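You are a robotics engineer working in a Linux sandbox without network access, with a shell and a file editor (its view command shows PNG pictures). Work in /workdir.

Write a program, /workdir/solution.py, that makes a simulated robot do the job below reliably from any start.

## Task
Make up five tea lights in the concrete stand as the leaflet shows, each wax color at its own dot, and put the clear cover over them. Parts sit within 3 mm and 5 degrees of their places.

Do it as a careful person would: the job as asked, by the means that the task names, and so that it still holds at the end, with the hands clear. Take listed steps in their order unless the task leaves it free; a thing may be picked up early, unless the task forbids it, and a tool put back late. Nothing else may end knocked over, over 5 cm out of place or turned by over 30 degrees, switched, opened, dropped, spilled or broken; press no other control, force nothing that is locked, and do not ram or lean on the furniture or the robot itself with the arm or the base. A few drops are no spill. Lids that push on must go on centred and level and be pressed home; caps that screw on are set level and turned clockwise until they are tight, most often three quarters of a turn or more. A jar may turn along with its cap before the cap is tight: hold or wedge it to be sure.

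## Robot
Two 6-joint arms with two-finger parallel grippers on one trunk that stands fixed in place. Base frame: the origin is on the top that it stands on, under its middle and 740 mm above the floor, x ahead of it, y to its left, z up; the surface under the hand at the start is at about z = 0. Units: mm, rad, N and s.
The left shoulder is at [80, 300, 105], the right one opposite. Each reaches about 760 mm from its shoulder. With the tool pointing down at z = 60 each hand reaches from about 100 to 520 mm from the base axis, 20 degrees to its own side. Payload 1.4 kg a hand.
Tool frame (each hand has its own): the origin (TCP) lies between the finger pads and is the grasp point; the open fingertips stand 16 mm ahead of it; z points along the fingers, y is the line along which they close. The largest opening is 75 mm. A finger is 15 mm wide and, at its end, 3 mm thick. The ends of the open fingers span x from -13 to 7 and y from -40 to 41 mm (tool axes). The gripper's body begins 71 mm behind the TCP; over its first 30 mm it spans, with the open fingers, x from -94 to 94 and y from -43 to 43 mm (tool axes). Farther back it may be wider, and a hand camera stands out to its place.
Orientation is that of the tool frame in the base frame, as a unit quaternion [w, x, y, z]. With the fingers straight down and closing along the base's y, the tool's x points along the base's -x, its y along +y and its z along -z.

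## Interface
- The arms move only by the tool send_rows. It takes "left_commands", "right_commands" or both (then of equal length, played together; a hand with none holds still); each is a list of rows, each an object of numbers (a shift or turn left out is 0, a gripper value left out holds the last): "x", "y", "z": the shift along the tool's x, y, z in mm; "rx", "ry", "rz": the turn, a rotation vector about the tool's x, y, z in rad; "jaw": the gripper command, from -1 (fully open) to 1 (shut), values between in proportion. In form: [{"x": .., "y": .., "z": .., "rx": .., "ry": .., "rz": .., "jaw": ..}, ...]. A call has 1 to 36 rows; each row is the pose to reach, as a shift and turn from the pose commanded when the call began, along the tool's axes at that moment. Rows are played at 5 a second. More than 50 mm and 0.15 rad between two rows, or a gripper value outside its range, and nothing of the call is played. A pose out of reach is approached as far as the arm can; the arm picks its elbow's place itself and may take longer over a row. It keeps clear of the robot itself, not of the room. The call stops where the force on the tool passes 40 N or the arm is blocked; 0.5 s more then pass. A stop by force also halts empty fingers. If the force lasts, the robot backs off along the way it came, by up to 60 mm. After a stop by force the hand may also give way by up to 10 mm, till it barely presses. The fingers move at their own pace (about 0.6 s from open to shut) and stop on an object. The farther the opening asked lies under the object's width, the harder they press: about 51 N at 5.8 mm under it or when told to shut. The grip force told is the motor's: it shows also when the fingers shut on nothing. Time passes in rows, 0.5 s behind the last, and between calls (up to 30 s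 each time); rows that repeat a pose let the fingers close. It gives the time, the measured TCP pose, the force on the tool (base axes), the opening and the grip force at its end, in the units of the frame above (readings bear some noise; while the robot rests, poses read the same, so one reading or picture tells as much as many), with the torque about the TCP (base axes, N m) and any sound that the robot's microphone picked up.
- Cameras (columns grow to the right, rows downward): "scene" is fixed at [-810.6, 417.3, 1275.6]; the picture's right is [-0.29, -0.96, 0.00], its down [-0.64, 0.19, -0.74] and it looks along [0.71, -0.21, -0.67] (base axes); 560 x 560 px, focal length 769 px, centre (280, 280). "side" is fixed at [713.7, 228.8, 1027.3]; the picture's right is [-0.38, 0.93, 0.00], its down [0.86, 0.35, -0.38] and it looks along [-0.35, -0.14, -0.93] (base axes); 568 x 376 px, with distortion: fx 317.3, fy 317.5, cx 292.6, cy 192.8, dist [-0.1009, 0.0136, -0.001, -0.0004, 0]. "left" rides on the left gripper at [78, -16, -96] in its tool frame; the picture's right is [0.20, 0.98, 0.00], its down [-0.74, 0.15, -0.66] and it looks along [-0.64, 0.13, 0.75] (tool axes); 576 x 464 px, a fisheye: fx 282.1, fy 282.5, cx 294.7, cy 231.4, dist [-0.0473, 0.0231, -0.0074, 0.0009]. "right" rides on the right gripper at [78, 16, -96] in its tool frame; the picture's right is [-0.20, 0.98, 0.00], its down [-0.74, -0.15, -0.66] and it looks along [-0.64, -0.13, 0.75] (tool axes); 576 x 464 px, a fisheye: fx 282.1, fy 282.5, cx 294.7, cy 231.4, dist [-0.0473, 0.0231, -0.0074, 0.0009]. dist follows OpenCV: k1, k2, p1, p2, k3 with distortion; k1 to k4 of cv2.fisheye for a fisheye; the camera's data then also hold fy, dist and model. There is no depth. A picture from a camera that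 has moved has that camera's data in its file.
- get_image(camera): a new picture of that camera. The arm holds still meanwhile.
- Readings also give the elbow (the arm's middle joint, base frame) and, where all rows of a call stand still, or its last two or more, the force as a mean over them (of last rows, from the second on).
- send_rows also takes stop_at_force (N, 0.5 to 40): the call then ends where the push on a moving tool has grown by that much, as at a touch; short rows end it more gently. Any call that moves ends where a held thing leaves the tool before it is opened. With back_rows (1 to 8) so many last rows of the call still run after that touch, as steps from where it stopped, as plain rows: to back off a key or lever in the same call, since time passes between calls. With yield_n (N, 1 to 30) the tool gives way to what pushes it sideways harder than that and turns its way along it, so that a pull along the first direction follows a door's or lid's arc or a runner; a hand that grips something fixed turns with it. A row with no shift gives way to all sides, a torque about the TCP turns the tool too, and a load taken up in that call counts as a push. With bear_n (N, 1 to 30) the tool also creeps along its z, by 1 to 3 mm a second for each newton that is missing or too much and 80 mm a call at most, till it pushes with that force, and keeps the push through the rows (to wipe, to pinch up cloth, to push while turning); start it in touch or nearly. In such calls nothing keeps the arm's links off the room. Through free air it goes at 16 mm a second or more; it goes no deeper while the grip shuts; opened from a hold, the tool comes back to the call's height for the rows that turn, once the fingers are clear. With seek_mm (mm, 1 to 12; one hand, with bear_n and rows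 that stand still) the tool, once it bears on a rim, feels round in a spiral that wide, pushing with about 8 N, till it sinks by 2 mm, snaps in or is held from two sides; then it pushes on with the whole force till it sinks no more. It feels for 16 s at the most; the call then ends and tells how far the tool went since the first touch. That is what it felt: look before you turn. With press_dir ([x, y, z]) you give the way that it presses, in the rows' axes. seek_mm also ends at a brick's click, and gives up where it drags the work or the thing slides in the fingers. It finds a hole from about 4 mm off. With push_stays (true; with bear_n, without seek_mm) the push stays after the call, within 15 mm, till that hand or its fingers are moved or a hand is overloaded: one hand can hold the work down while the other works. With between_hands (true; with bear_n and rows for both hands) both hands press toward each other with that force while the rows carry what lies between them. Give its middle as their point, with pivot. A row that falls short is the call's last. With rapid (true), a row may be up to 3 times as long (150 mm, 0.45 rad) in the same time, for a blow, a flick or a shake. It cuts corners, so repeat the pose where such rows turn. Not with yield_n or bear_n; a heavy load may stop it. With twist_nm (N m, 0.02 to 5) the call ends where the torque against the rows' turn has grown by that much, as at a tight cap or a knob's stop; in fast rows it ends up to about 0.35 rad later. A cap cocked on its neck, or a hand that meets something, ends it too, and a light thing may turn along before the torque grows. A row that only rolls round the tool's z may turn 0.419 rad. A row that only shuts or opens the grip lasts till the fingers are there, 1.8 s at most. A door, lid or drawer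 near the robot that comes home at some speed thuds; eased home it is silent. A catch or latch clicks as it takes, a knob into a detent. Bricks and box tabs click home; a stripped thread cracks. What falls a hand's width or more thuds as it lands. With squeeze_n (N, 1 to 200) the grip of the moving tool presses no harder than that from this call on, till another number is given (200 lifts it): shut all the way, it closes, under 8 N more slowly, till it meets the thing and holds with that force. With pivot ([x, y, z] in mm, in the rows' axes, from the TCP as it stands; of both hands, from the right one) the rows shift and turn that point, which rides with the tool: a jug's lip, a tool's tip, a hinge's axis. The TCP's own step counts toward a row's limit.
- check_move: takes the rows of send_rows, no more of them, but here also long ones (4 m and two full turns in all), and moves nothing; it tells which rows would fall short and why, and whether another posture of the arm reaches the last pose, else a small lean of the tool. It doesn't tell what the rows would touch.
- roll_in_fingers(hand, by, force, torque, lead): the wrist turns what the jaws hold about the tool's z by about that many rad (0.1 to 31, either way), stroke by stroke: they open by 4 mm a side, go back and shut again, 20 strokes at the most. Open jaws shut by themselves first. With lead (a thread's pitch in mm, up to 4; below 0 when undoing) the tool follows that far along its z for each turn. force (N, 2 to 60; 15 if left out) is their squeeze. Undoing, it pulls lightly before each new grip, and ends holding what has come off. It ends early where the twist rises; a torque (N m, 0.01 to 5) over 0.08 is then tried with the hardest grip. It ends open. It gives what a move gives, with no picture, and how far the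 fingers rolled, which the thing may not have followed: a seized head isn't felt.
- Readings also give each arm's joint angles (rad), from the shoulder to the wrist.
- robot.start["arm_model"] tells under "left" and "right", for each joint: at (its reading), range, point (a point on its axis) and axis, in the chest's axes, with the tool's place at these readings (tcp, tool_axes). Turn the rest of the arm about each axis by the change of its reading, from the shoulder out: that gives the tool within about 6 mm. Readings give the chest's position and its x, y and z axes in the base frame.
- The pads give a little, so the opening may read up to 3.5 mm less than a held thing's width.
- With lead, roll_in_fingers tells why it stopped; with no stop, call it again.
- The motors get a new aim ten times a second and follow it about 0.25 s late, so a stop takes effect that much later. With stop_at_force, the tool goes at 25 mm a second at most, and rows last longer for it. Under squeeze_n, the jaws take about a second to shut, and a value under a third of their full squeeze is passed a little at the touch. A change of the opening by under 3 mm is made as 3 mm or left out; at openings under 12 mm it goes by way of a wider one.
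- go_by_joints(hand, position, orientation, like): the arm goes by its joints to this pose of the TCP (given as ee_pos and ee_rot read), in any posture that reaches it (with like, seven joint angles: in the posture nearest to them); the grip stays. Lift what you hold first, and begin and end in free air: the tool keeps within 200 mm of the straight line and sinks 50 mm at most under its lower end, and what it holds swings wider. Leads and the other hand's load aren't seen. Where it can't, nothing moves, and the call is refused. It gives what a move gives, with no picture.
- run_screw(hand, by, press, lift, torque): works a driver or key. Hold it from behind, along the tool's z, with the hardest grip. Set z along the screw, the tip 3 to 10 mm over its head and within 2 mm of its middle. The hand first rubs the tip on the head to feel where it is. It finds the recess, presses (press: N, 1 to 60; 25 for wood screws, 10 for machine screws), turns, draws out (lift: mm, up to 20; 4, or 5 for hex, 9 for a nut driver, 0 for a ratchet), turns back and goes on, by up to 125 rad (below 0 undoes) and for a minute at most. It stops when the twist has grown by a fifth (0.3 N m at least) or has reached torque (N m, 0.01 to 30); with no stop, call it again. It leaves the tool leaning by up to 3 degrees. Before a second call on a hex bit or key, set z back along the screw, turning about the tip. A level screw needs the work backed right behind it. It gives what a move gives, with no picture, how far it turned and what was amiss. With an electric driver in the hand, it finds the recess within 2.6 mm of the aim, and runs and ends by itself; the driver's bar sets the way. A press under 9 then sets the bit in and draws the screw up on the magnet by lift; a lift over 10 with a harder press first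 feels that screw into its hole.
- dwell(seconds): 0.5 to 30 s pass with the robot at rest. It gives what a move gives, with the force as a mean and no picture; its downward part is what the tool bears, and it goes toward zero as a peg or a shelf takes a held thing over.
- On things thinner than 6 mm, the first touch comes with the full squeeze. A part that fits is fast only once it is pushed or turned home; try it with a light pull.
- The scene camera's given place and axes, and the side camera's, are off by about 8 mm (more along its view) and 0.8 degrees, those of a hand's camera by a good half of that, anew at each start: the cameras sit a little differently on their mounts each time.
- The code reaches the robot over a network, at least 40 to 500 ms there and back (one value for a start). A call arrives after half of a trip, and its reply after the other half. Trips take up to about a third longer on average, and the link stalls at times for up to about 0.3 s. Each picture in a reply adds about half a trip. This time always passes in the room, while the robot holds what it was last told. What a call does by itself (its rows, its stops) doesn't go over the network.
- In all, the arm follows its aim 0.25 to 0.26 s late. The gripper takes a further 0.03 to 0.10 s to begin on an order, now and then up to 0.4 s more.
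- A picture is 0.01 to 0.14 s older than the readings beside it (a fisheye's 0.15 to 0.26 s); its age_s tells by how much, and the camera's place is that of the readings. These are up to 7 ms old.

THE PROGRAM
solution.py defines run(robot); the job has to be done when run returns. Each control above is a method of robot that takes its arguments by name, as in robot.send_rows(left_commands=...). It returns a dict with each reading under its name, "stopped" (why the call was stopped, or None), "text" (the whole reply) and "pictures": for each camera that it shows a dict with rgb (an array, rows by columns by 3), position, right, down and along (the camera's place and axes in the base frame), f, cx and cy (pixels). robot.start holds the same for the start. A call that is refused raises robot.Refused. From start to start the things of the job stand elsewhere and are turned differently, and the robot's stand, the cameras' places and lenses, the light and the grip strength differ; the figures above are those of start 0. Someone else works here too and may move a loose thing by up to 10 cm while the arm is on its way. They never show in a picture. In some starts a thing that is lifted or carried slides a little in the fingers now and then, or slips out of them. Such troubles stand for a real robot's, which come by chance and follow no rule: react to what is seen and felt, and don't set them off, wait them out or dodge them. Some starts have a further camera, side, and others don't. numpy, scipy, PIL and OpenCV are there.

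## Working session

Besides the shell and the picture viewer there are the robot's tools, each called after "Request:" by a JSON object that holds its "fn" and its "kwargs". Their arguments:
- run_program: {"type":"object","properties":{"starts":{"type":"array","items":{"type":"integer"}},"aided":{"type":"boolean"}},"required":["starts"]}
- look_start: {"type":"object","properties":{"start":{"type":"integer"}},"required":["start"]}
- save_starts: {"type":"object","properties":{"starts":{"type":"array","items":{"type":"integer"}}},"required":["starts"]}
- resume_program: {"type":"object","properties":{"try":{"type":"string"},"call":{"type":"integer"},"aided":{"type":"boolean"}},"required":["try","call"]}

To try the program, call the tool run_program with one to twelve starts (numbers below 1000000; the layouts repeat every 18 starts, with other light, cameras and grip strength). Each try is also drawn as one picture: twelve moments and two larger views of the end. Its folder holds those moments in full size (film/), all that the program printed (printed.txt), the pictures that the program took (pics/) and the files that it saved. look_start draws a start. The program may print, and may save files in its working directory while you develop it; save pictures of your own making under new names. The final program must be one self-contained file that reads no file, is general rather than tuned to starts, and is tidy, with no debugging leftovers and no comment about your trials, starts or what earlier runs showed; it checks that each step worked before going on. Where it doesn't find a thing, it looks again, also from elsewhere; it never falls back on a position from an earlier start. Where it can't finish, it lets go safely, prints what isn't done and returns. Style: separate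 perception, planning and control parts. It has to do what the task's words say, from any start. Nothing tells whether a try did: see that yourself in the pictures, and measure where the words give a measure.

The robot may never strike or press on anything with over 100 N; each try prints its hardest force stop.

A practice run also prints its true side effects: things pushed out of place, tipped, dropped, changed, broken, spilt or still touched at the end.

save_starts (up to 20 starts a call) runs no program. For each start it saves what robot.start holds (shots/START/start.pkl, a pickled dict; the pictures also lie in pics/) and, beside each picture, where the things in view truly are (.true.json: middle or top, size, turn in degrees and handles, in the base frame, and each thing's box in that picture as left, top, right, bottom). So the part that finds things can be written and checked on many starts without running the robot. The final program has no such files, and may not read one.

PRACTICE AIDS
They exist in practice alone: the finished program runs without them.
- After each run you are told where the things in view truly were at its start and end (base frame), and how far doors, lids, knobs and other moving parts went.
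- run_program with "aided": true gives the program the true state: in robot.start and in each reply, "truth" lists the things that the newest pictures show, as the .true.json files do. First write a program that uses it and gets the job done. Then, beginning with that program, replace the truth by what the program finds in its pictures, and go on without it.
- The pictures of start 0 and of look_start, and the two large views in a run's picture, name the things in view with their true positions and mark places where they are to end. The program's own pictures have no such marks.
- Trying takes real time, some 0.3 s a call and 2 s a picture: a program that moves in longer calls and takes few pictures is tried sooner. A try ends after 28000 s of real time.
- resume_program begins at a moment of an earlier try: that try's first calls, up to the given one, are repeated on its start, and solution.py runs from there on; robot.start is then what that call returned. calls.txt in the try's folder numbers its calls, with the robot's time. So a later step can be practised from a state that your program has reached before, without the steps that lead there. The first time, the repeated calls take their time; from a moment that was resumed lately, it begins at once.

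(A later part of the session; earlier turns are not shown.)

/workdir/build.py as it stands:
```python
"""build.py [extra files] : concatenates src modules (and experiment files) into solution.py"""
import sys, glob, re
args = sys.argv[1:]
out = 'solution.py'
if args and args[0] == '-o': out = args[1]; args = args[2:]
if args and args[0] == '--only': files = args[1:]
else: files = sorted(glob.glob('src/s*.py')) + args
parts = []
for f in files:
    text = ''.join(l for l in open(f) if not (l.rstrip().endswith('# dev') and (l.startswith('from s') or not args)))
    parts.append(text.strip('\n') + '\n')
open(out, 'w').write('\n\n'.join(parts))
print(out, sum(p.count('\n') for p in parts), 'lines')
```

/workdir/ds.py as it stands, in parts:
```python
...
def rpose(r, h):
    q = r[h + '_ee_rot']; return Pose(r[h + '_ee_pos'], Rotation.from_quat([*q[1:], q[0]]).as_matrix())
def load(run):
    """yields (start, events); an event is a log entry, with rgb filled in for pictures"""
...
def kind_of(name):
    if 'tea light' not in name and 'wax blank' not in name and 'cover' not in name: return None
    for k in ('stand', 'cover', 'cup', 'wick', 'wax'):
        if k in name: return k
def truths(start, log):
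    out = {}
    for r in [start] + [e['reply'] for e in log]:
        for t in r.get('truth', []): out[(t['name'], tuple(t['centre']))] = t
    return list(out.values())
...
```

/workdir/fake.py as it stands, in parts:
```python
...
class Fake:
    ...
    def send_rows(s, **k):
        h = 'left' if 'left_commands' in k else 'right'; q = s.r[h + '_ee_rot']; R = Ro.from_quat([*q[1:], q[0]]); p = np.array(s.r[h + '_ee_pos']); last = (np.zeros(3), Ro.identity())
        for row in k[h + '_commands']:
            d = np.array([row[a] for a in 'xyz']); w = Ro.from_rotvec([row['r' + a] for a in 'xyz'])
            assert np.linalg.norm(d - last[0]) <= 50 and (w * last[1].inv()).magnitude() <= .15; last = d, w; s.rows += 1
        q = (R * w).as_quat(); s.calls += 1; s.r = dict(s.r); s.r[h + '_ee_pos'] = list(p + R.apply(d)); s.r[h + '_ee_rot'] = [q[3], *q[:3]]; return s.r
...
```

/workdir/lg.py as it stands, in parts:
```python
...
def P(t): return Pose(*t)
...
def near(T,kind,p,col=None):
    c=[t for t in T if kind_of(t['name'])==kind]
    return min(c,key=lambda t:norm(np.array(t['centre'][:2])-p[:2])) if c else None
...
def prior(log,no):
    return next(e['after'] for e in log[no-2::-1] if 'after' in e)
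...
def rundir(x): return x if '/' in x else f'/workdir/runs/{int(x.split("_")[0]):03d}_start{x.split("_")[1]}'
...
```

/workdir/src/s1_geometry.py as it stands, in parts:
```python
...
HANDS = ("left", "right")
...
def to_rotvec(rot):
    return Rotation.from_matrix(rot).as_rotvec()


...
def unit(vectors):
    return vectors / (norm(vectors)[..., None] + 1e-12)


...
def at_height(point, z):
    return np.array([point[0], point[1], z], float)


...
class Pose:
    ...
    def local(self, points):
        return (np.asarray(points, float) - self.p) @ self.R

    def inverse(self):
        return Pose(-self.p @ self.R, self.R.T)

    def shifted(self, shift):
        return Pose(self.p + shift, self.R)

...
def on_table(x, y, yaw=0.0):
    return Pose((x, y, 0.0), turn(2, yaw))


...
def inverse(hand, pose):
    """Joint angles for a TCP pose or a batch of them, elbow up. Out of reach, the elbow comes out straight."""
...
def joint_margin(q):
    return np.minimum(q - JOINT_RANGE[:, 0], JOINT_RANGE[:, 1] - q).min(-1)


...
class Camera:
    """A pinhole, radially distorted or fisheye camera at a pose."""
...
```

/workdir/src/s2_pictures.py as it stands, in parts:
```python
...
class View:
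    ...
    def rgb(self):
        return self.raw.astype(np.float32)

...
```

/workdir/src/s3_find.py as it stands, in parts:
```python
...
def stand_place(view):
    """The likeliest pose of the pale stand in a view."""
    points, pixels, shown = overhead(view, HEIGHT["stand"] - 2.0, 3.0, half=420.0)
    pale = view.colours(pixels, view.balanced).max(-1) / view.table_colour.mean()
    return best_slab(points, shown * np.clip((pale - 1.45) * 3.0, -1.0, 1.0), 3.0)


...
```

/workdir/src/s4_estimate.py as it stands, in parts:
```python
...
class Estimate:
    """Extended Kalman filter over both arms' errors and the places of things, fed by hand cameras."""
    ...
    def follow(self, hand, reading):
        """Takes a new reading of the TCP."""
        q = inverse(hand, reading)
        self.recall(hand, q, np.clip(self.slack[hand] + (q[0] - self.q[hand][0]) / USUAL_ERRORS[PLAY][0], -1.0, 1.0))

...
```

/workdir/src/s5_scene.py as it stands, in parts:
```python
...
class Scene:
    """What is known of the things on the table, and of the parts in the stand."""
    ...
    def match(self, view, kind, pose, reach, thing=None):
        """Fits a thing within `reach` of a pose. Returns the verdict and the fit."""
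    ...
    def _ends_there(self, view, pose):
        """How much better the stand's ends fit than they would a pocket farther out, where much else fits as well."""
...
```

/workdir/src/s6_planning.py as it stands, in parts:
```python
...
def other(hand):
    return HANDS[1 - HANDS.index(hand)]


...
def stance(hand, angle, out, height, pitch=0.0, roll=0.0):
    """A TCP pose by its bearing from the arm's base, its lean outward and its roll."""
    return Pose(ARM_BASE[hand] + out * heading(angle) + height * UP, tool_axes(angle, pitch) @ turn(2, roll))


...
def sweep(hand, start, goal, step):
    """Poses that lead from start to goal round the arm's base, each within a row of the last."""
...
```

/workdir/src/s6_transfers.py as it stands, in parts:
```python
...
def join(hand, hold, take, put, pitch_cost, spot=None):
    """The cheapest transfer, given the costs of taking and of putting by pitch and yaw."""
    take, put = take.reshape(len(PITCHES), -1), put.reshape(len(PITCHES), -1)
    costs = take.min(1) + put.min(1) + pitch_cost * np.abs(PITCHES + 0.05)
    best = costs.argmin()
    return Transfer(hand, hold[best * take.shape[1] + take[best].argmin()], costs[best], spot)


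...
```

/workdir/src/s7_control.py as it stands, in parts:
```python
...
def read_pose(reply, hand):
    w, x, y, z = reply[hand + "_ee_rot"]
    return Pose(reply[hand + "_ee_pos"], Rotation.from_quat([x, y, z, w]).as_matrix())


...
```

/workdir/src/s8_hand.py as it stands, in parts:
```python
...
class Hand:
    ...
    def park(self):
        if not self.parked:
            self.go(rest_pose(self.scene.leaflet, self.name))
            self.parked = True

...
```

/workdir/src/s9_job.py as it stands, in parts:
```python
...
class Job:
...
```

```bash
cd /workdir; cat > tmp/bl.py <<'EOF'
"""bl.py run no... : beliefs against truth"""
from lg import *
def bl(run,no):
    s,log=load(rundir(run)); B=prior(log,no+1); T={}
    for r in [s]+[e['reply'] for e in log[:no]]:
        for t in r.get('truth',[]):
            if kind_of(t['name']): T[(t['name'],tuple(np.round(np.array(t['centre'])/8)))]=t
    out=[]
    for k,c,x,hi,m in B['things']:
        t=near(list(T.values()),k,x); d=x[:2]-t['centre'][:2] if t else None
        out.append(f"{k}{'' if not c else ':'+c[:2]}({x[0]:.0f},{x[1]:.0f}) d{'?' if d is None else d.round().astype(int)} h{hi:.0f}{' MISS%d'%m if m else ''}")
    print(no,'; '.join(out),'| leaflet',B['leaflet'][0][:2].round(),round(np.degrees(P(B['leaflet']).yaw)),B['filled'])
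if __name__=='__main__':
    for n in sys.argv[2:]: bl(sys.argv[1],int(n))
EOF
python3 tmp/bl.py 17_54 183; python3 tmp/bl.py 17_55 46 62 110 145; python3 lg.py 17_55 44 72
```

```text
183 stand(413,-25) d[-3  5] h43; wax:pi(388,173) d[-5  4] h30; wax:gr(345,62) d[-4  5] h17; wax:bl(433,98) d[-4  6] h30; wax:ye(16,-114) d[-2  1] h8; wax:pu(179,38) d[-4  2] h18; wick(291,196) d[-6  4] h17; wick(247,84) d[-5  3] h10; wick(445,-210) d[-1  6] h9; wick(557,56) d[-4  6] h47; cup(778,-57) d[-3  8] h3; wick(655,-160) d[-2  8] h13; cover(334,-125) d[-5  4] h17 | leaflet [ 334. -360.] 179 [1, 1, 1, 1, 0]
46 stand(222,-53) d[-89   0] h4; wax:ye(236,55) d[6 0] h4; wax:pu(112,61) d[7 0] h6; wax:pi(238,194) d[6 0] h6; wax:gr(142,-106) d[ 7 -1] h9; wax:bl(335,128) d[6 1] h6; wick(330,225) d[5 0] h3; wick(229,107) d[7 0] h3; cup(423,51) d[6 0] h4; cup(628,140) d[-11 -18] h1 MISS1; cup(758,-114) d[6 3] h2; wick(571,49) d[6 1] h3; wick(622,35) d[6 1] h2; cup(653,-125) d[6 3] h2; cup(398,23) d[-19 -28] h1; wick(276,-217) d[ 8 -1] h4; cover(337,-139) d? h1 | leaflet [ 370. -364.] -172 [0, 0, 0, 0, 0]
62 stand(222,-52) d[-89   1] h8; wax:ye(236,56) d[6 1] h10; wax:pu(112,61) d[7 0] h8; wax:pi(238,194) d[6 0] h8; wax:gr(142,-105) d[7 0] h11; wax:bl(335,128) d[6 1] h10; wick(330,226) d[5 1] h3; wick(229,108) d[7 1] h6; cup(423,52) d[6 1] h10; wick(571,50) d[6 2] h5; wick(622,36) d[6 2] h3; cup(653,-125) d[6 3] h3; cup(520,-5) d[7 1] h3; wick(275,-216) d[7 0] h6; cover(345,-137) d? h4; cup(411,-53) d[  -6 -104] h3; cup(364,-53) d[ -53 -104] h4 | leaflet [ 370. -364.] -172 [0, 0, 0, 0, 0]
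110 stand(222,-52) d[-89   1] h17; wax:ye(236,56) d[6 1] h16; wax:pu(112,61) d[7 0] h8; wax:pi(238,195) d[6 1] h8; wax:gr(142,-105) d[7 0] h11; wax:bl(335,128) d[6 1] h12; wick(330,226) d[5 1] h3; wick(229,108) d[7 1] h6; cup(423,52) d[6 1] h11; wick(572,51) d[7 3] h15; wick(622,36) d[6 2] h12; cup(654,-125) d[7 3] h3; cup(520,-4) d[7 2] h15; wick(276,-216) d[8 0] h7; cover(346,-136) d? h6; cup(415,-54) d[  -2 -105] h23; cup(369,-54) d[ -48 -105] h21 | leaflet [ 370. -364.] -172 [0, 0, 0, 0, 0]
145 stand(222,-51) d[-89   2] h22; wax:ye(236,56) d[6 1] h21; wax:pu(112,62) d[7 1] h8; wax:pi(238,195) d[6 1] h10; wax:gr(141,-105) d[6 0] h19; wax:bl(335,129) d[6 2] h19; wick(331,226) d[6 1] h5; wick(229,108) d[7 1] h11; cup(507,58) d[6 2] h15; wick(572,51) d[7 3] h28; wick(622,37) d[6 3] h21; cup(654,-125) d[7 3] h6; wick(275,-216) d[7 0] h7; cover(337,-136) d? h12; cup(417,-49) d[   0 -100] h34; cup(644,160) d[5 2] h1 | leaflet [ 370. -364.] -172 [1, 0, 0, 0, 0]
44    PIC find/survey
45 r find/survey/go 5 [-31.7  16.2   0.9] tcp [ 112.5 -138.9  109.9] p14 op 75.0 g 0.0 F [1.0, 0.2, -0.4] 
46    PIC find/survey
47 r pick/approach/go 26 [ 114.3 -281.2  -13.8] tcp [381.8   9.9  67.4] p3 op 16.8 g 0.1 F [-2.2, -1.4, -0.8] 
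48    PIC pick/approach/sight
49    PIC pick/approach/sight
50 r find/survey/hand/park/go 19 [ -60.8 -313.9 -105.4] tcp [ 262.1 -289.6  170.2] p7 op 16.8 g 0.1 F [1.7, 1.1, 0.9] 
51 l find/survey/go 24 [ 259.3 -325.3    9.1] tcp [287.3  49.1 125.3] p6 op 75.0 g 0.1 F [-0.8, 1.7, 0.0] 
52    PIC find/survey
53 l find/survey/hand/park/go 24 [399.9  -7.7 -72.3] tcp [185.2 456.3 169.5] p7 op 75.0 g 0.0 F [0.5, 0.3, 0.0] 
54 r find/survey/go 18 [-37.9 237.1  53.5] tcp [287.6 -49.2 125.8] p6 op 75.0 g 0.1 F [-0.2, -1.7, -0.9] 
55    PIC find/survey
56 r find/survey/go 13 [-31.4 -84.8  -9. ] tcp [345.2  20.4 140.1] p15 op 75.0 g 0.0 F [0.0, 1.2, 0.9] 
57    PIC find/survey
58 r find/survey/go 7 [-0.3 -0.1  0.5] tcp [349.2  18.5 137.7] p15 op 75.0 g 0.1 F [1.0, 1.4, 0.7] 
59    PIC find/survey
60 r pick/approach/go 11 [ 99.7 -33.1  54.3] tcp [368.3 -69.5  68.3] p3 op 17.2 g 0.1 F [-0.2, 0.1, 0.7] 
61    PIC pick/approach/sight
62 r pick/approach/line_up/glide 13 [-0.7 -0.4 22.9] tcp [368.  -72.3  42.6] p3 op 17.2 g 0.1 F [-0.8, 0.3, 0.3] 
63    PIC pick/approach/line_up/sight
64 r pick/approach/line_up/glide 13 [-1.  -0.2 13.6] tcp [369.  -72.4  34.3] p3 op 17.2 g 0.0 F [-2.0, -1.6, 1.2] 
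65 r recover/grip 2 [0. 0. 0.] tcp [369.1 -72.3  34.3] p3 op 17.2 g 0.4 F [-1.4, -1.0, 1.7] 
66 r recover/withdraw 6 [  1.4   0.1 -40.2] tcp [370.1 -71.7  65.3] p3 op 17.2 g 0.1 F [0.8, -0.9, -0.1] 
67 r pick/approach/go 4 [0.7 0.5 3.1] tcp [370.  -71.4  64.9] p3 op 17.2 g 0.0 F [5.2, 2.7, 1.0] 
68    PIC pick/approach/sight
69 r pick/approach/line_up/glide 13 [-1.7 -0.1 23.2] tcp [367.8 -70.7  42. ] p3 op 17.2 g 0.1 F [-2.9, -2.2, -0.2] 
70    PIC pick/approach/line_up/sight
71 r pick/approach/line_up/glide 13 [-0.3 -0.4 13.4] tcp [368.6 -71.3  34.6] p2 op 17.2 g 0.1 F [-2.1, -1.1, 1.8] 
72 r recover/grip 2 [0. 0. 0.] tcp [368.6 -71.3  34.6] p2 op 17.2 g 0.1 F [-2.4, -0.3, 0.8] 
```

```bash
cd /workdir; cat > tmp/st1.py <<'EOF'
"""stand discovery in each shot of the first survey"""
from lg import *
def shots_of(run):
    s,log=load(rundir(run)); est=Estimate({h:rpose(s,h) for h in HANDS},{h:Camera(s['pictures'][h]) for h in HANDS}); sc=Scene(s,est); shots=[]; nos=[]
    for e in log[:48]:
        if 'tag' in e and 'survey' not in e['tag'] and '10_' not in run: break
        if e['name']=='send_rows':
            for h in HANDS: est.follow(h,rpose(e['reply'],h))
        for h,p in e['reply']['pictures'].items(): shots.append(sc.shot(h,rgb(p),75)); nos.append(e['no'])
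    return s,log,sc,shots,nos
if __name__=='__main__':
  for run in sys.argv[1:]:
    s,log,sc,shots,nos=shots_of(run); T=[t for t in truths(s,log[:nos[-1]]) if kind_of(t['name'])=='stand'][0]; S=on_table(*T['centre'][:2],np.radians(T['yaw'])); out=[]
    for shot,no in zip(shots,nos):
        pose,score=stand_place(shot.view)
        if score>.5:
            v,f=sc.match(shot.view,'stand',pose,14.)
            if f: out.append(f"#{no} {score:.2f} {v} sup{f.support:.2f} seen{f.seen:.2f} e{sc._ends_there(shot.view,f.pose):.2f} {S.local(f.pose.p)[:2].round().astype(int)}")
    print(run,'; '.join(out))
EOF
python3 tmp/st1.py 17_55 17_62
```

```text
17_55 #3 0.79 found sup0.86 seen0.59 e0.45 [102 -11]; #7 0.78 found sup0.89 seen0.54 e0.89 [  9 -16]; #9 0.54 unclear sup0.40 seen0.93 e-0.00 [-617  -84]; #11 0.81 unclear sup0.41 seen1.00 e0.38 [-635 -107]; #17 0.58 absent sup0.19 seen0.86 e-0.09 [-327 -420]; #19 0.51 absent sup0.02 seen0.81 e0.00 [-330 -530]; #21 0.55 unclear sup0.03 seen0.87 e0.00 [-357 -561]; #23 0.54 absent sup0.08 seen0.77 e0.00 [ -63 -485]; #27 0.63 absent sup0.27 seen1.00 e-0.01 [  79 -412]; #38 1.13 found sup0.91 seen0.76 e0.85 [6 0]; #40 0.72 found sup0.91 seen0.41 e0.89 [5 5]; #42 0.95 found sup0.83 seen0.63 e0.57 [5 4]; #44 1.13 unclear sup0.89 seen0.84 e-0.15 [54  5]; #46 0.88 found sup0.93 seen0.60 e0.87 [5 7]
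17_62 #3 0.86 found sup0.99 seen0.62 e0.86 [  0 -10]; #5 0.59 unclear sup0.38 seen0.50 e0.48 [ 18 -55]; #7 0.65 unclear sup0.34 seen0.54 e0.12 [ 41 -24]; #9 0.66 unclear sup0.50 seen0.95 e0.01 [-576  -49]; #13 0.73 absent sup0.08 seen0.84 e-0.02 [-225 -389]; #15 0.54 unclear sup0.38 seen1.00 e0.05 [-567  -73]; #21 0.52 absent sup0.06 seen0.88 e-0.06 [-302 -532]; #25 0.73 absent sup0.20 seen1.00 e0.01 [ 100 -392]; #29 0.63 absent sup0.06 seen0.94 e0.00 [ 291 -536]; #31 0.74 unclear sup0.11 seen1.00 e0.04 [ 431 -467]; #34 0.95 found sup0.88 seen0.60 e0.81 [4 2]; #36 1.00 found sup0.89 seen0.70 e0.78 [1 7]; #38 1.06 found sup0.99 seen0.69 e0.93 [5 3]; #42 0.75 unclear sup0.72 seen0.50 e0.40 [ 8 18]; #44 0.98 found sup0.94 seen0.68 e0.84 [-1 14]; #46 1.09 unclear sup0.81 seen1.00 e0.32 [-4 17]
```

```bash
cd /workdir; python3 lg.py 17_62 128 152; python3 tmp/bl.py 17_62 128; python3 - <<'EOF'
from lg import *
s,log=load(rundir('17_62'))
for no in (143,145,148,149,150):
    r=log[no-1]['reply']; print(no,r['left_ee_pos'],r['left_joint angles'],r['left_elbow'],r['right_ee_pos'],r['right_joint angles'])
EOF
```

```text
128    PIC pick/approach/line_up/sight
129 l pick/approach/line_up/glide 13 [-0.1  0.1  0.5] tcp [632.9  47.   25. ] p39 op 16.8 g 0.0 F [-1.8, 1.1, 0.9] 
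130    PIC pick/approach/line_up/sight
131 l pick/grasp/grip 6 [0. 0. 0.] tcp [631.9  45.2  25.3] p39 op 3.8 g 9.9 F [-1.9, 0.4, -0.3] 
132    PIC pick/sight
133 l pick/take_up/withdraw 8 [-32.3   1.5 -41.9] tcp [631.4  45.6  74.9] p43 op 3.8 g 10.3 F [-4.1, 1.5, -1.5] 
134    PIC pick/take_up
135 l set_down/put_down/go 36 [ 476.3 -241.5 -420.8] tcp [-56.3  96.3  79.5] p40 op 3.8 g 10.5 F [0.1, 0.5, 1.8] 
136 l set_down/put_down/go 2 [ 2.6 -0.   3.4] tcp [-56.8  95.2  76.1] p40 op 3.8 g 10.7 F [-1.0, -1.5, -0.3] 
137    PIC set_down/put_down
138 l set_down/put_down/glide 15 [26.6 -0.9 33.5] tcp [-55.4  96.1  38.9] p40 op 3.8 g 10.1 F [1.2, -1.9, 3.4] 
139 l set_down/put_down/glide 13 [ 8.2 -0.8 10.5] tcp [-55.1  95.9  38.4] p40 op 3.8 g 9.9 F [-0.5, 0.2, 0.8] 
140 l set_down/put_down/release/grip 2 [0. 0. 0.] tcp [-55.   95.8  38.3] p40 op 16.6 g 0.1 F [0.0, 1.0, 0.4] 
141 l set_down/put_down/withdraw 6 [-16.5   1.5 -35.7] tcp [-50.4 100.8  65.1] p39 op 16.6 g 0.0 F [-1.1, -0.7, -1.0] 
142    PIC set_down/put_down
143 l pick/pick_far/approach/go 36 [ 206.8  399.5 -228.9] tcp [-50.1 101.3  65.7] p39 op 16.6 g 0.0 F [0.6, -0.5, 0.0] 
144 l recover/grip 2 [0. 0. 0.] tcp [-50.1 101.3  65.7] p39 op 16.6 g 0.1 F [-0.4, 0.5, -0.4] 
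145 l pick/pick_far/approach/go 36 [ 210.7  397.7 -228.4] tcp [-50.1 101.2  65.9] p39 op 16.6 g 0.2 F [-0.7, -0.2, -0.9] 
146 l recover/grip 2 [0. 0. 0.] tcp [-50.1 101.2  65.9] p39 op 16.6 g 0.1 F [-0.6, -0.3, -0.8] 
147 l recover/grip 2 [0. 0. 0.] tcp [-50.1 101.2  66. ] p39 op 16.6 g 0.0 F [-0.4, -0.8, -0.2] 
148 l pick/pick_far/approach/go 36 [ 210.3  397.5 -229.1] tcp [-49.6 101.4  66.2] p40 op 16.6 g 0.1 F [-1.3, -0.2, -1.1] 
149 l pick/pick_far/approach/go 36 [ 209.6  397.4 -229. ] tcp [-49.6 101.4  66.3] p40 op 16.6 g 0.1 F [0.1, -0.3, -1.2] 
150 l pick/pick_far/approach/go 36 [ 209.6  397.4 -229. ] tcp [-49.7 101.3  66.4] p40 op 16.6 g 0.1 F [-0.1, 0.4, -0.7] 
151 l pick/pick_far/approach/go 36 [ 209.8  397.4 -229.1] tcp [-49.7 101.3  66.5] p40 op 16.6 g 0.2 F [0.1, 0.0, -1.1] 
152 l park/go 34 [ 252.6   12.2 -333.7] tcp [-49.8 101.2  66.6] p40 op 16.6 g 0.0 F [-0.6, -0.4, -1.3] 
128 stand(340,-32) d[ 8 -1] h35; wax:ye(204,193) d[ 8 -2] h8; wax:gr(105,-138) d[ 7 -1] h10; wax:bl(119,-77) d[ 8 -1] h10; wax:pu(186,90) d[ 8 -2] h10; wax:pi(37,-86) d[ 8 -2] h8; wick(130,40) d[ 8 -1] h6; wick(281,46) d[ 8 -1] h19; cup(629,25) d[ 8 -3] h11; cup(709,88) d[-14 -14] h1 MISS1; wick(493,61) d[ 7 -2] h43; wick(273,-212) d[ 7 -2] h6; wick(467,-88) d[ 8 -2] h4; cover(293,-118) d? h10 | leaflet [ 330. -382.] 179 [1, 1, 1, 0, 0]
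143 [-41.9, 107.5, 65.0] [2.025, -0.682, 0.0, 2.609, 0.55, 1.511, -0.07] [124.0, 431.9, 310.1] [254.5, -286.9, 169.7] [0.061, -0.188, 0.0, 1.806, 1.436, 1.571, 0.023]
145 [-41.9, 107.4, 65.2] [2.025, -0.684, 0.0, 2.609, 0.552, 1.511, -0.07] [124.0, 431.9, 310.1] [254.5, -286.9, 169.7] [0.061, -0.188, 0.0, 1.806, 1.436, 1.571, 0.023]
148 [-41.5, 107.6, 65.5] [2.025, -0.686, 0.0, 2.608, 0.553, 1.51, -0.07] [125.1, 432.1, 308.9] [254.5, -286.9, 169.7] [0.061, -0.188, 0.0, 1.806, 1.436, 1.571, 0.023]
149 [-41.5, 107.6, 65.6] [2.025, -0.688, 0.0, 2.608, 0.553, 1.51, -0.07] [125.1, 432.1, 308.9] [254.5, -286.9, 169.7] [0.061, -0.188, 0.0, 1.806, 1.436, 1.571, 0.023]
150 [-41.6, 107.5, 65.7] [2.025, -0.688, 0.0, 2.608, 0.553, 1.51, -0.07] [125.1, 432.1, 308.9] [254.5, -286.9, 169.7] [0.061, -0.188, 0.0, 1.806, 1.436, 1.571, 0.023]
```

View /workdir/runs/017_start62/film.png

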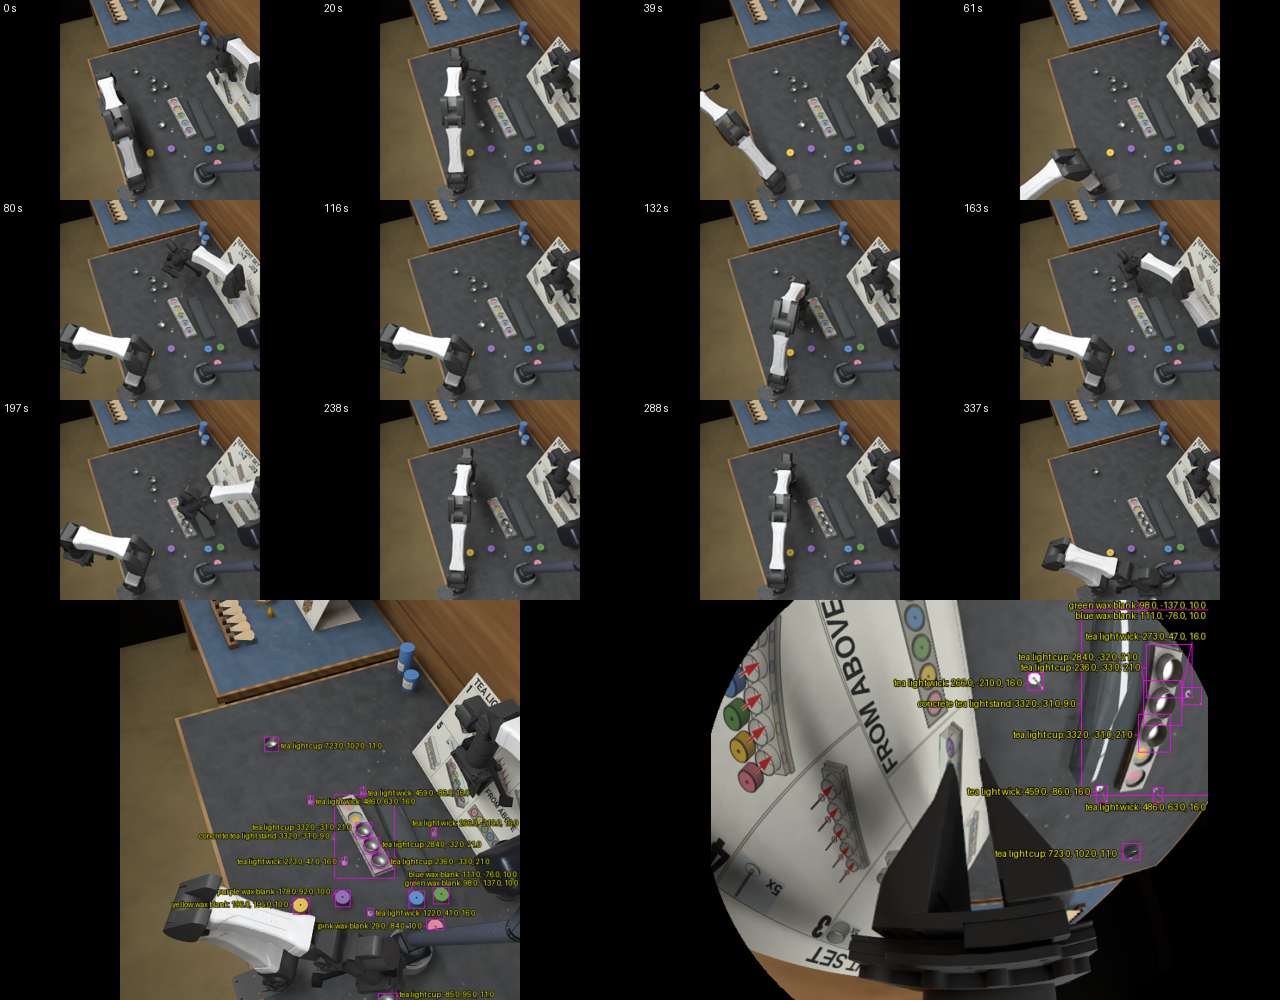

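```bash
cd /workdir; cat > exp/e10.py <<'EOF'
def run(robot):
    T = read_pose(robot.dwell(seconds=0.5), "left")
    def rows(*goals):
        return [dict(zip(("x","y","z","rx","ry","rz"), np.r_[(T.inverse() @ g).p, to_rotvec((T.inverse() @ g).R)].tolist())) for g in goals]
    for name, d in dict(up=(0,0,30), fwd=(30,0,0), left=(0,30,0), right=(0,-30,0), back=(-30,0,0), down=(0,0,-30), upleft=(10,30,30)).items():
        r = robot.check_move(left_commands=rows(T.shifted(np.array(d, float))))
        print(name, r["text"][:400], [k for k in r if k not in ("text",)] if name == "up" else "")
    for name, d in dict(up=(0,0,30), left=(0,30,0), fwd=(30,0,0)).items():
        r = robot.send_rows(left_commands=rows(T.shifted(np.array(d, float))) * 3)
        print(name, read_pose(r, "left").p - T.p, r["text"][:200]); T = read_pose(r, "left")
EOF
python3 build.py exp/e10.py; python3 lg.py 17_60 70 81;  python3 lg.py 17_60 196 240
```

```text
solution.py 2203 lines
70    PIC pick/sight
71 r pick/take_up/withdraw 8 [  8.5  -1.5 -55.5] tcp [406.3  74.7  83.1] p10 op 3.0 g 6.9 F [2.7, 1.6, 0.0] 
72    PIC pick/take_up
73 r put_in/go 8 [-129.3   42.5  -11.6] tcp [481.7 -37.4  75.7] p9 op 3.0 g 7.8 F [0.3, 0.2, 2.1] 
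74    PIC put_in/sight
75 r put_in/line_up/glide 13 [-2.5  0.6 19.4] tcp [483.6 -39.8  56.7] p9 op 3.0 g 7.7 F [-2.2, -1.1, -0.7] 
76    PIC put_in/line_up/sight
77 r put_in/line_up/glide 13 [-1.9  0.5 10.4] tcp [483.9 -39.5  47.1] p9 op 2.7 g 7.3 F [7.2, 3.1, 1.2] 
78    PIC put_in/line_up/sight
79 r put_in/release/grip 2 [0. 0. 0.] tcp [483.5 -40.2  44.2] p9 op 12.9 g 0.0 F [1.7, 0.5, 0.4] 
80 r put_in/withdraw 5 [  1.6  -1.3 -23.2] tcp [484.5 -40.8  68.5] p9 op 12.9 g 0.1 F [-3.3, 0.0, -0.4] 
81    PIC put_in
196 r pick/pick_far/approach/line_up/glide 13 [-1.6  0.3  0.4] tcp [714.4 -69.2  27.8] p50 op 17.4 g 0.1 F [11.4, 2.9, -0.1] 
197    PIC pick/pick_far/approach/line_up/sight
198 r pick/pick_far/approach/line_up/glide 13 [-0.5 -0.2  0.5] tcp [715.1 -72.   22.9] p50 op 17.4 g 0.0 F [-3.4, -0.6, -0.3] 
199    PIC pick/pick_far/approach/line_up/sight
200 r pick/pick_far 16 [ 0.8 14.4 -2.4] tcp [708.9 -73.8  19. ] p51 op 17.4 g 0.0 F [4.2, 2.6, 0.1] 
201 r pick/pick_far/grasp/grip 6 [0. 0. 0.] tcp [706.  -75.1  15.4] p50 op 4.2 g 9.0 F [3.8, 1.3, 0.0] 
202 r pick/pick_far/take_up/withdraw 7 [ -1.4 -33.6 -27.1] tcp [705.4 -74.8  49. ] p50 op 4.2 g 9.4 F [0.2, 0.4, -1.2] 
203    PIC pick/pick_far/take_up
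204    PIC pick/pick_far
205 r set_down/put_down/go 30 [-336.7  305.8 -370.5] tcp [131.8  45.3  71.7] p6 op 4.2 g 9.3 F [0.4, -1.7, -0.7] 
206    PIC set_down/put_down
207 r set_down/put_down/glide 15 [ 1.9 -0.9 42. ] tcp [131.5  45.1  31.8] p6 op 4.2 g 9.8 F [-1.5, -5.8, -1.3] 
208 r set_down/put_down/glide 13 [1.  0.6 6.9] tcp [130.8  44.4  24.6] p6 op 4.2 g 9.5 F [0.0, -0.9, -0.3] 
209 r set_down/put_down/release/grip 2 [0. 0. 0.] tcp [131.   44.6  24.9] p6 op 17.4 g 0.1 F [0.0, -0.5, -1.0] 
210 r set_down/put_down/withdraw 7 [ -0.5  -0.3 -44. ] tcp [130.1  43.   64.9] p5 op 17.4 g 0.1 F [-1.2, -1.4, -2.6] 
211    PIC set_down/put_down
212 r pick/approach/go 6 [ -3.  -34.3   0.6] tcp [165.   40.3  67. ] p2 op 17.4 g 0.0 F [-0.5, -2.7, -0.7] 
213    PIC pick/approach/sight
214 r pick/approach/line_up/glide 13 [-0.7 -0.1 23.4] tcp [165.2  39.4  42.7] p3 op 17.4 g 0.0 F [0.5, 0.4, 0.4] 
215    PIC pick/approach/line_up/sight
216 r pick/approach/line_up/glide 13 [-0.4 -0.2 14.1] tcp [165.2  37.7  27.9] p3 op 17.4 g 0.0 F [1.0, 0.6, -0.3] 
217    PIC pick/approach/line_up/sight
218 r pick/grasp/grip 6 [0. 0. 0.] tcp [164.4  37.   29.1] p3 op 3.0 g 9.2 F [-0.9, -0.7, 0.4] 
219    PIC pick/sight
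220 r pick/take_up/withdraw 8 [  5.4  -0.3 -53. ] tcp [163.9  36.2  78.1] p3 op 3.0 g 8.8 F [-0.4, -1.4, -0.7] 
221    PIC pick/take_up
222 r put_in/go 19 [ -14.9 -166.7   11.5] tcp [325.2  -6.5  71.1] p3 op 3.0 g 9.2 F [0.8, 1.8, 0.9] 
223    PIC put_in/sight
224 r put_in/line_up/glide 13 [-0.6 -0.5 18.5] tcp [327.8  -7.1  52.7] p3 op 3.0 g 9.2 F [-1.1, -2.6, -0.3] 
225    PIC put_in/line_up/sight
226 r put_in/line_up/glide 13 [-0.7  0.1 10.8] tcp [327.2  -8.   43.4] p3 op 3.0 g 9.1 F [0.7, 2.4, 1.5] 
227    PIC put_in/line_up/sight
228 r put_in/release/grip 2 [0. 0. 0.] tcp [327.   -7.9  43.2] p3 op 13.2 g 0.2 F [-0.5, -1.1, -0.7] 
229 r put_in/withdraw 5 [  0.4   1.4 -26.9] tcp [326.3  -8.3  65.5] p3 op 13.2 g 0.1 F [-0.1, 0.5, -1.2] 
230    PIC put_in
231 r pick/approach/go 19 [209.1 -35.6  12.5] tcp [ 512.1 -115.    65.9] p21 op 20.1 g 0.0 F [0.3, 0.3, -0.3] 
232    PIC pick/approach/sight
233 r pick/approach/line_up/glide 13 [ 2.2 -0.5 14.1] tcp [ 516.6 -116.9   50.6] p21 op 20.1 g 0.2 F [4.5, 1.5, 0.2] 
234    PIC pick/approach/line_up/sight
235 r pick/approach/line_up/glide 13 [ 1.7 -0.1 11.4] tcp [ 518.5 -116.9   39.6] p21 op 20.1 g 0.1 F [2.0, 0.7, -0.1] 
236    PIC pick/approach/line_up/sight
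237    PIC pick/approach/line_up/sight
238 r recover/grip 2 [0. 0. 0.] tcp [ 518.5 -116.9   39.2] p21 op 20.1 g 0.0 F [2.0, 0.8, 0.8] 
239 r recover/withdraw 6 [ -4.1  -0.3 -28.6] tcp [ 513.7 -118.7   63.1] p21 op 20.1 g 0.0 F [-0.4, 0.2, -1.5] 
240 r find/survey/go 7 [ 33.   17.5 -87.5] tcp [ 454.2 -125.7  136.1] p16 op 75.0 g 0.0 F [3.6, 0.5, 0.7] 
```

Request:
{"fn": "resume_program", "kwargs": {"try": "017_start62", "call": 142}}

```text
start 62: the program ran to its end; ended at 315 s after 11 calls; force stops 0; side effects: none; picture: runs/018_start62/film.png
truly, at the start (base frame, mm): concrete tea light stand middle [333.0, -30.0, 9.0], turned -178.0 degrees; tea light cup middle [324.0, 89.0, 11.0], turned 18.0 degrees; tea light cup middle [556.0, -21.0, 11.0], turned 158.0 degrees; tea light cup middle [723.0, 102.0, 11.0], turned 151.0 degrees; tea light cup middle [557.0, 49.0, 11.0], turned 167.0 degrees; tea light cup middle [621.0, 28.0, 11.0], turned -91.0 degrees; tea light wick middle [273.0, 47.0, 16.0], turned 123.0 degrees; tea light wick middle [486.0, 63.0, 16.0], turned 37.0 degrees; tea light wick middle [266.0, -210.0, 16.0], turned -82.0 degrees; tea light wick middle [122.0, 41.0, 16.0], turned 142.0 degrees; tea light wick middle [459.0, -86.0, 16.0], turned 99.0 degrees; pink wax blank middle [29.0, -84.0, 10.0], turned 50.0 degrees; yellow wax blank middle [196.0, 195.0, 10.0], turned -112.0 degrees; green wax blank middle [98.0, -137.0, 10.0], turned 7.0 degrees; blue wax blank middle [111.0, -76.0, 10.0], turned -52.0 degrees; purple wax blank middle [178.0, 92.0, 10.0], turned -6.0 degrees
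truly, at the end (base frame, mm): concrete tea light stand middle [332.0, -31.0, 9.0], turned -178.0 degrees; tea light cup middle [236.0, -33.0, 21.0], turned -41.0 degrees; tea light cup middle [284.0, -32.0, 21.0], turned -168.0 degrees; tea light cup middle [723.0, 102.0, 11.0], turned 151.0 degrees; tea light cup middle [332.0, -31.0, 21.0], turned 146.0 degrees; tea light cup middle [-85.0, 95.0, 11.0], turned 175.0 degrees; tea light wick middle [273.0, 47.0, 16.0], turned 123.0 degrees; tea light wick middle [486.0, 63.0, 16.0], turned 37.0 degrees; tea light wick middle [266.0, -210.0, 16.0], turned -82.0 degrees; tea light wick middle [122.0, 41.0, 16.0], turned 142.0 degrees; tea light wick middle [459.0, -86.0, 16.0], turned 99.0 degrees; pink wax blank middle [29.0, -84.0, 10.0], turned 50.0 degrees; yellow wax blank middle [196.0, 195.0, 10.0], turned -112.0 degrees; green wax blank middle [98.0, -137.0, 10.0], turned 7.0 degrees; blue wax blank middle [111.0, -76.0, 10.0], turned -52.0 degrees; purple wax blank middle [178.0, 92.0, 10.0], turned -6.0 degrees
up left hand would fall short: row 1 (row 1: the arm would meet the robot's body; short by 31.0 mm and 0.0 rad; another posture of the arm reaches the last pose) ['stopped', 'left hand would fall short', 'pictures']
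fwd left hand would fall short: row 1 (row 1: the arm would meet the robot's body; short by 30.0 mm and 0.0 rad; no clear posture reaches the last pose from here; it does with the tool turned by [0.227, 0.035, -0.122] rad about the base axes) 
left left hand would fall short: row 1 (row 1: the arm would meet the robot's body; short by 30.0 mm and 0.0 rad; no clear posture reaches the last pose from here; it does with the tool turned by [0.471, 0.052, -0.227] rad about the base axes) 
right every row is in reach 
back every row is in reach 
down every row is in reach 
upleft left hand would fall short: row 1 (row 1: the arm would meet the robot's body; short by 44.0 mm and 0.0 rad; no clear posture reaches the last pose from here; it does with the tool turned by [0.227, -0.14, 0.0] rad about the base axes) 
up [-0.1 -0.1  0.2] clock: 312.3
left_ee_pos: [-41.9, 107.4, 64.8]
left_ee_rot: [0.159, 0.823, 0.464, -0.286]
left_wrist_force: [-0.4, -1.0, -0.4]
left_moment: [-0.04, 0.01, 0.02]
left_opening: 16.6
left_gripper_force: 0
left [0. 0. 0.] clock: 313.4
left_ee_pos: [-41.9, 107.4, 64.8]
left_ee_rot: [0.159, 0.823, 0.464, -0.286]
left_wrist_force: [-0.7, 0.2, -1.1]
left_moment: [-0.02, 0.02, 0.0]
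left_opening: 16.6
left_gripper_force: 0.1
fwd [0.  0.  0.1] clock: 314.4
left_ee_pos: [-41.9, 107.4, 64.9]
left_ee_rot: [0.159, 0.823, 0.464, -0.287]
left_wrist_force: [0.0, 0.0, -0.9]
left_moment: [-0.04, 0.01, -0.01]
left_opening: 16.6
left_gripper_force: 0.
```

```bash
cd /workdir; cat > exp/e10.py <<'EOF'
import pickle, re
def run(robot):
    rng = np.random.default_rng(0); out = []
    job = Job(robot)
    for h in HANDS: job.hands[h].park()
    for n in range(900):
        h = HANDS[n % 2]; sign = 1 if h == "left" else -1; T = job.hands[h].arm.aim
        def rows(goals):
            return [dict(zip(("x","y","z","rx","ry","rz"), np.r_[(T.inverse() @ g).p, to_rotvec((T.inverse() @ g).R)].tolist())) for g in goals]
        z = rng.uniform(15, 140); pitch = rng.uniform(-0.25, 0.85); roll = rng.uniform(-1.9, 1.9)
        mode = ("own", "mast", "other")[n // 2 % 3]
        if mode == "own":
            a = rng.uniform(-1.0, 1.0); A = stance(h, a, 330, z, pitch, roll); B = stance(h, a, 60, z, pitch, roll)
        elif mode == "mast":
            r = rng.uniform(170, 420); a = -sign * rng.uniform(0.9, 1.1); A = stance(h, a, r, z, pitch, roll)
            d = unit(at_height(rng.uniform([-70, -30], [10, 30]) - A.p[:2], 0)); B = A.shifted(d * 300)
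        else:
            a = -sign * rng.uniform(0.9, 1.3); A = stance(h, a, 330, z, pitch, roll); B = stance(h, a, 700, z, pitch, roll)
        if joint_margin(inverse(h, A)) < 0.03: continue
        way = sweep(h, T, A, 60.)
        if len(way) > 35: continue
        try: r = robot.check_move(**{h + "_commands": rows(way + [B])})
        except robot.Refused: continue
        out.append((h, mode, A, B, len(way) + 1, r["text"], inverse(other(h), job.hands[other(h)].arm.aim)))
    pickle.dump([(h, m, (A.p, A.R), (B.p, B.R), n, t, q) for h, m, A, B, n, t, q in out], open("cm.pkl", "wb")); print(len(out))
EOF
python3 build.py exp/e10.py; python3 lg.py 17_60 -z 234 236 237 77 78 81 2>&1 | tail -1; python3 lg.py 17_60 -z 234 236 237 76 78 81
```

```text
solution.py 2218 lines
ValueError: not enough values to unpack (expected 1, got 0)
```

Request:
{"fn": "run_program", "kwargs": {"starts": [3]}}

```text
start 3: the program ran to its end; ended at 52 s after 841 calls; force stops 0; side effects: none; picture: runs/019_start3/film.png
truly, at the start (base frame, mm): concrete tea light stand middle [303.0, 215.0, 9.0], turned -87.0 degrees; tea light cup middle [176.0, 373.0, 11.0], turned 171.0 degrees; tea light cup middle [249.0, 660.0, 11.0], turned 48.0 degrees; tea light cup middle [432.0, 590.0, 11.0], turned 119.0 degrees; tea light cup middle [200.0, 79.0, 11.0], turned 174.0 degrees; tea light cup middle [322.0, 436.0, 11.0], turned -116.0 degrees; tea light wick middle [145.0, 92.0, 16.0], turned -35.0 degrees; tea light wick middle [403.0, 164.0, 16.0], turned 4.0 degrees; tea light wick middle [367.0, 30.0, 16.0], turned 141.0 degrees; tea light wick middle [214.0, 32.0, 16.0], turned 56.0 degrees; tea light wick middle [178.0, 305.0, 16.0], turned 143.0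 degrees; pink wax blank middle [514.0, -8.0, 10.0], turned -80.0 degrees; yellow wax blank middle [462.0, -215.0, 10.0], turned -107.0 degrees; green wax blank middle [271.0, 39.0, 10.0], turned -77.0 degrees; blue wax blank middle [162.0, -23.0, 10.0], turned -72.0 degrees; purple wax blank middle [522.0, 214.0, 10.0], turned -91.0 degrees
truly, at the end (base frame, mm): concrete tea light stand middle [303.0, 215.0, 9.0], turned -87.0 degrees; tea light cup middle [176.0, 373.0, 11.0], turned 171.0 degrees; tea light cup middle [249.0, 660.0, 11.0], turned 48.0 degrees; tea light cup middle [432.0, 590.0, 11.0], turned 119.0 degrees; tea light cup middle [200.0, 79.0, 11.0], turned 174.0 degrees; tea light cup middle [322.0, 436.0, 11.0], turned -116.0 degrees; tea light wick middle [145.0, 92.0, 16.0], turned -35.0 degrees; tea light wick middle [403.0, 164.0, 16.0], turned 4.0 degrees; tea light wick middle [367.0, 30.0, 16.0], turned 141.0 degrees; tea light wick middle [214.0, 32.0, 16.0], turned 56.0 degrees; tea light wick middle [178.0, 305.0, 16.0], turned 143.0 degrees; pink wax blank middle [514.0, -8.0, 10.0], turned -80.0 degrees; yellow wax blank middle [462.0, -215.0, 10.0], turned -107.0 degrees; green wax blank middle [271.0, 39.0, 10.0], turned -77.0 degrees; blue wax blank middle [162.0, -23.0, 10.0], turned -72.0 degrees; purple wax blank middle [522.0, 214.0, 10.0], turned -91.0 degrees
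839
```

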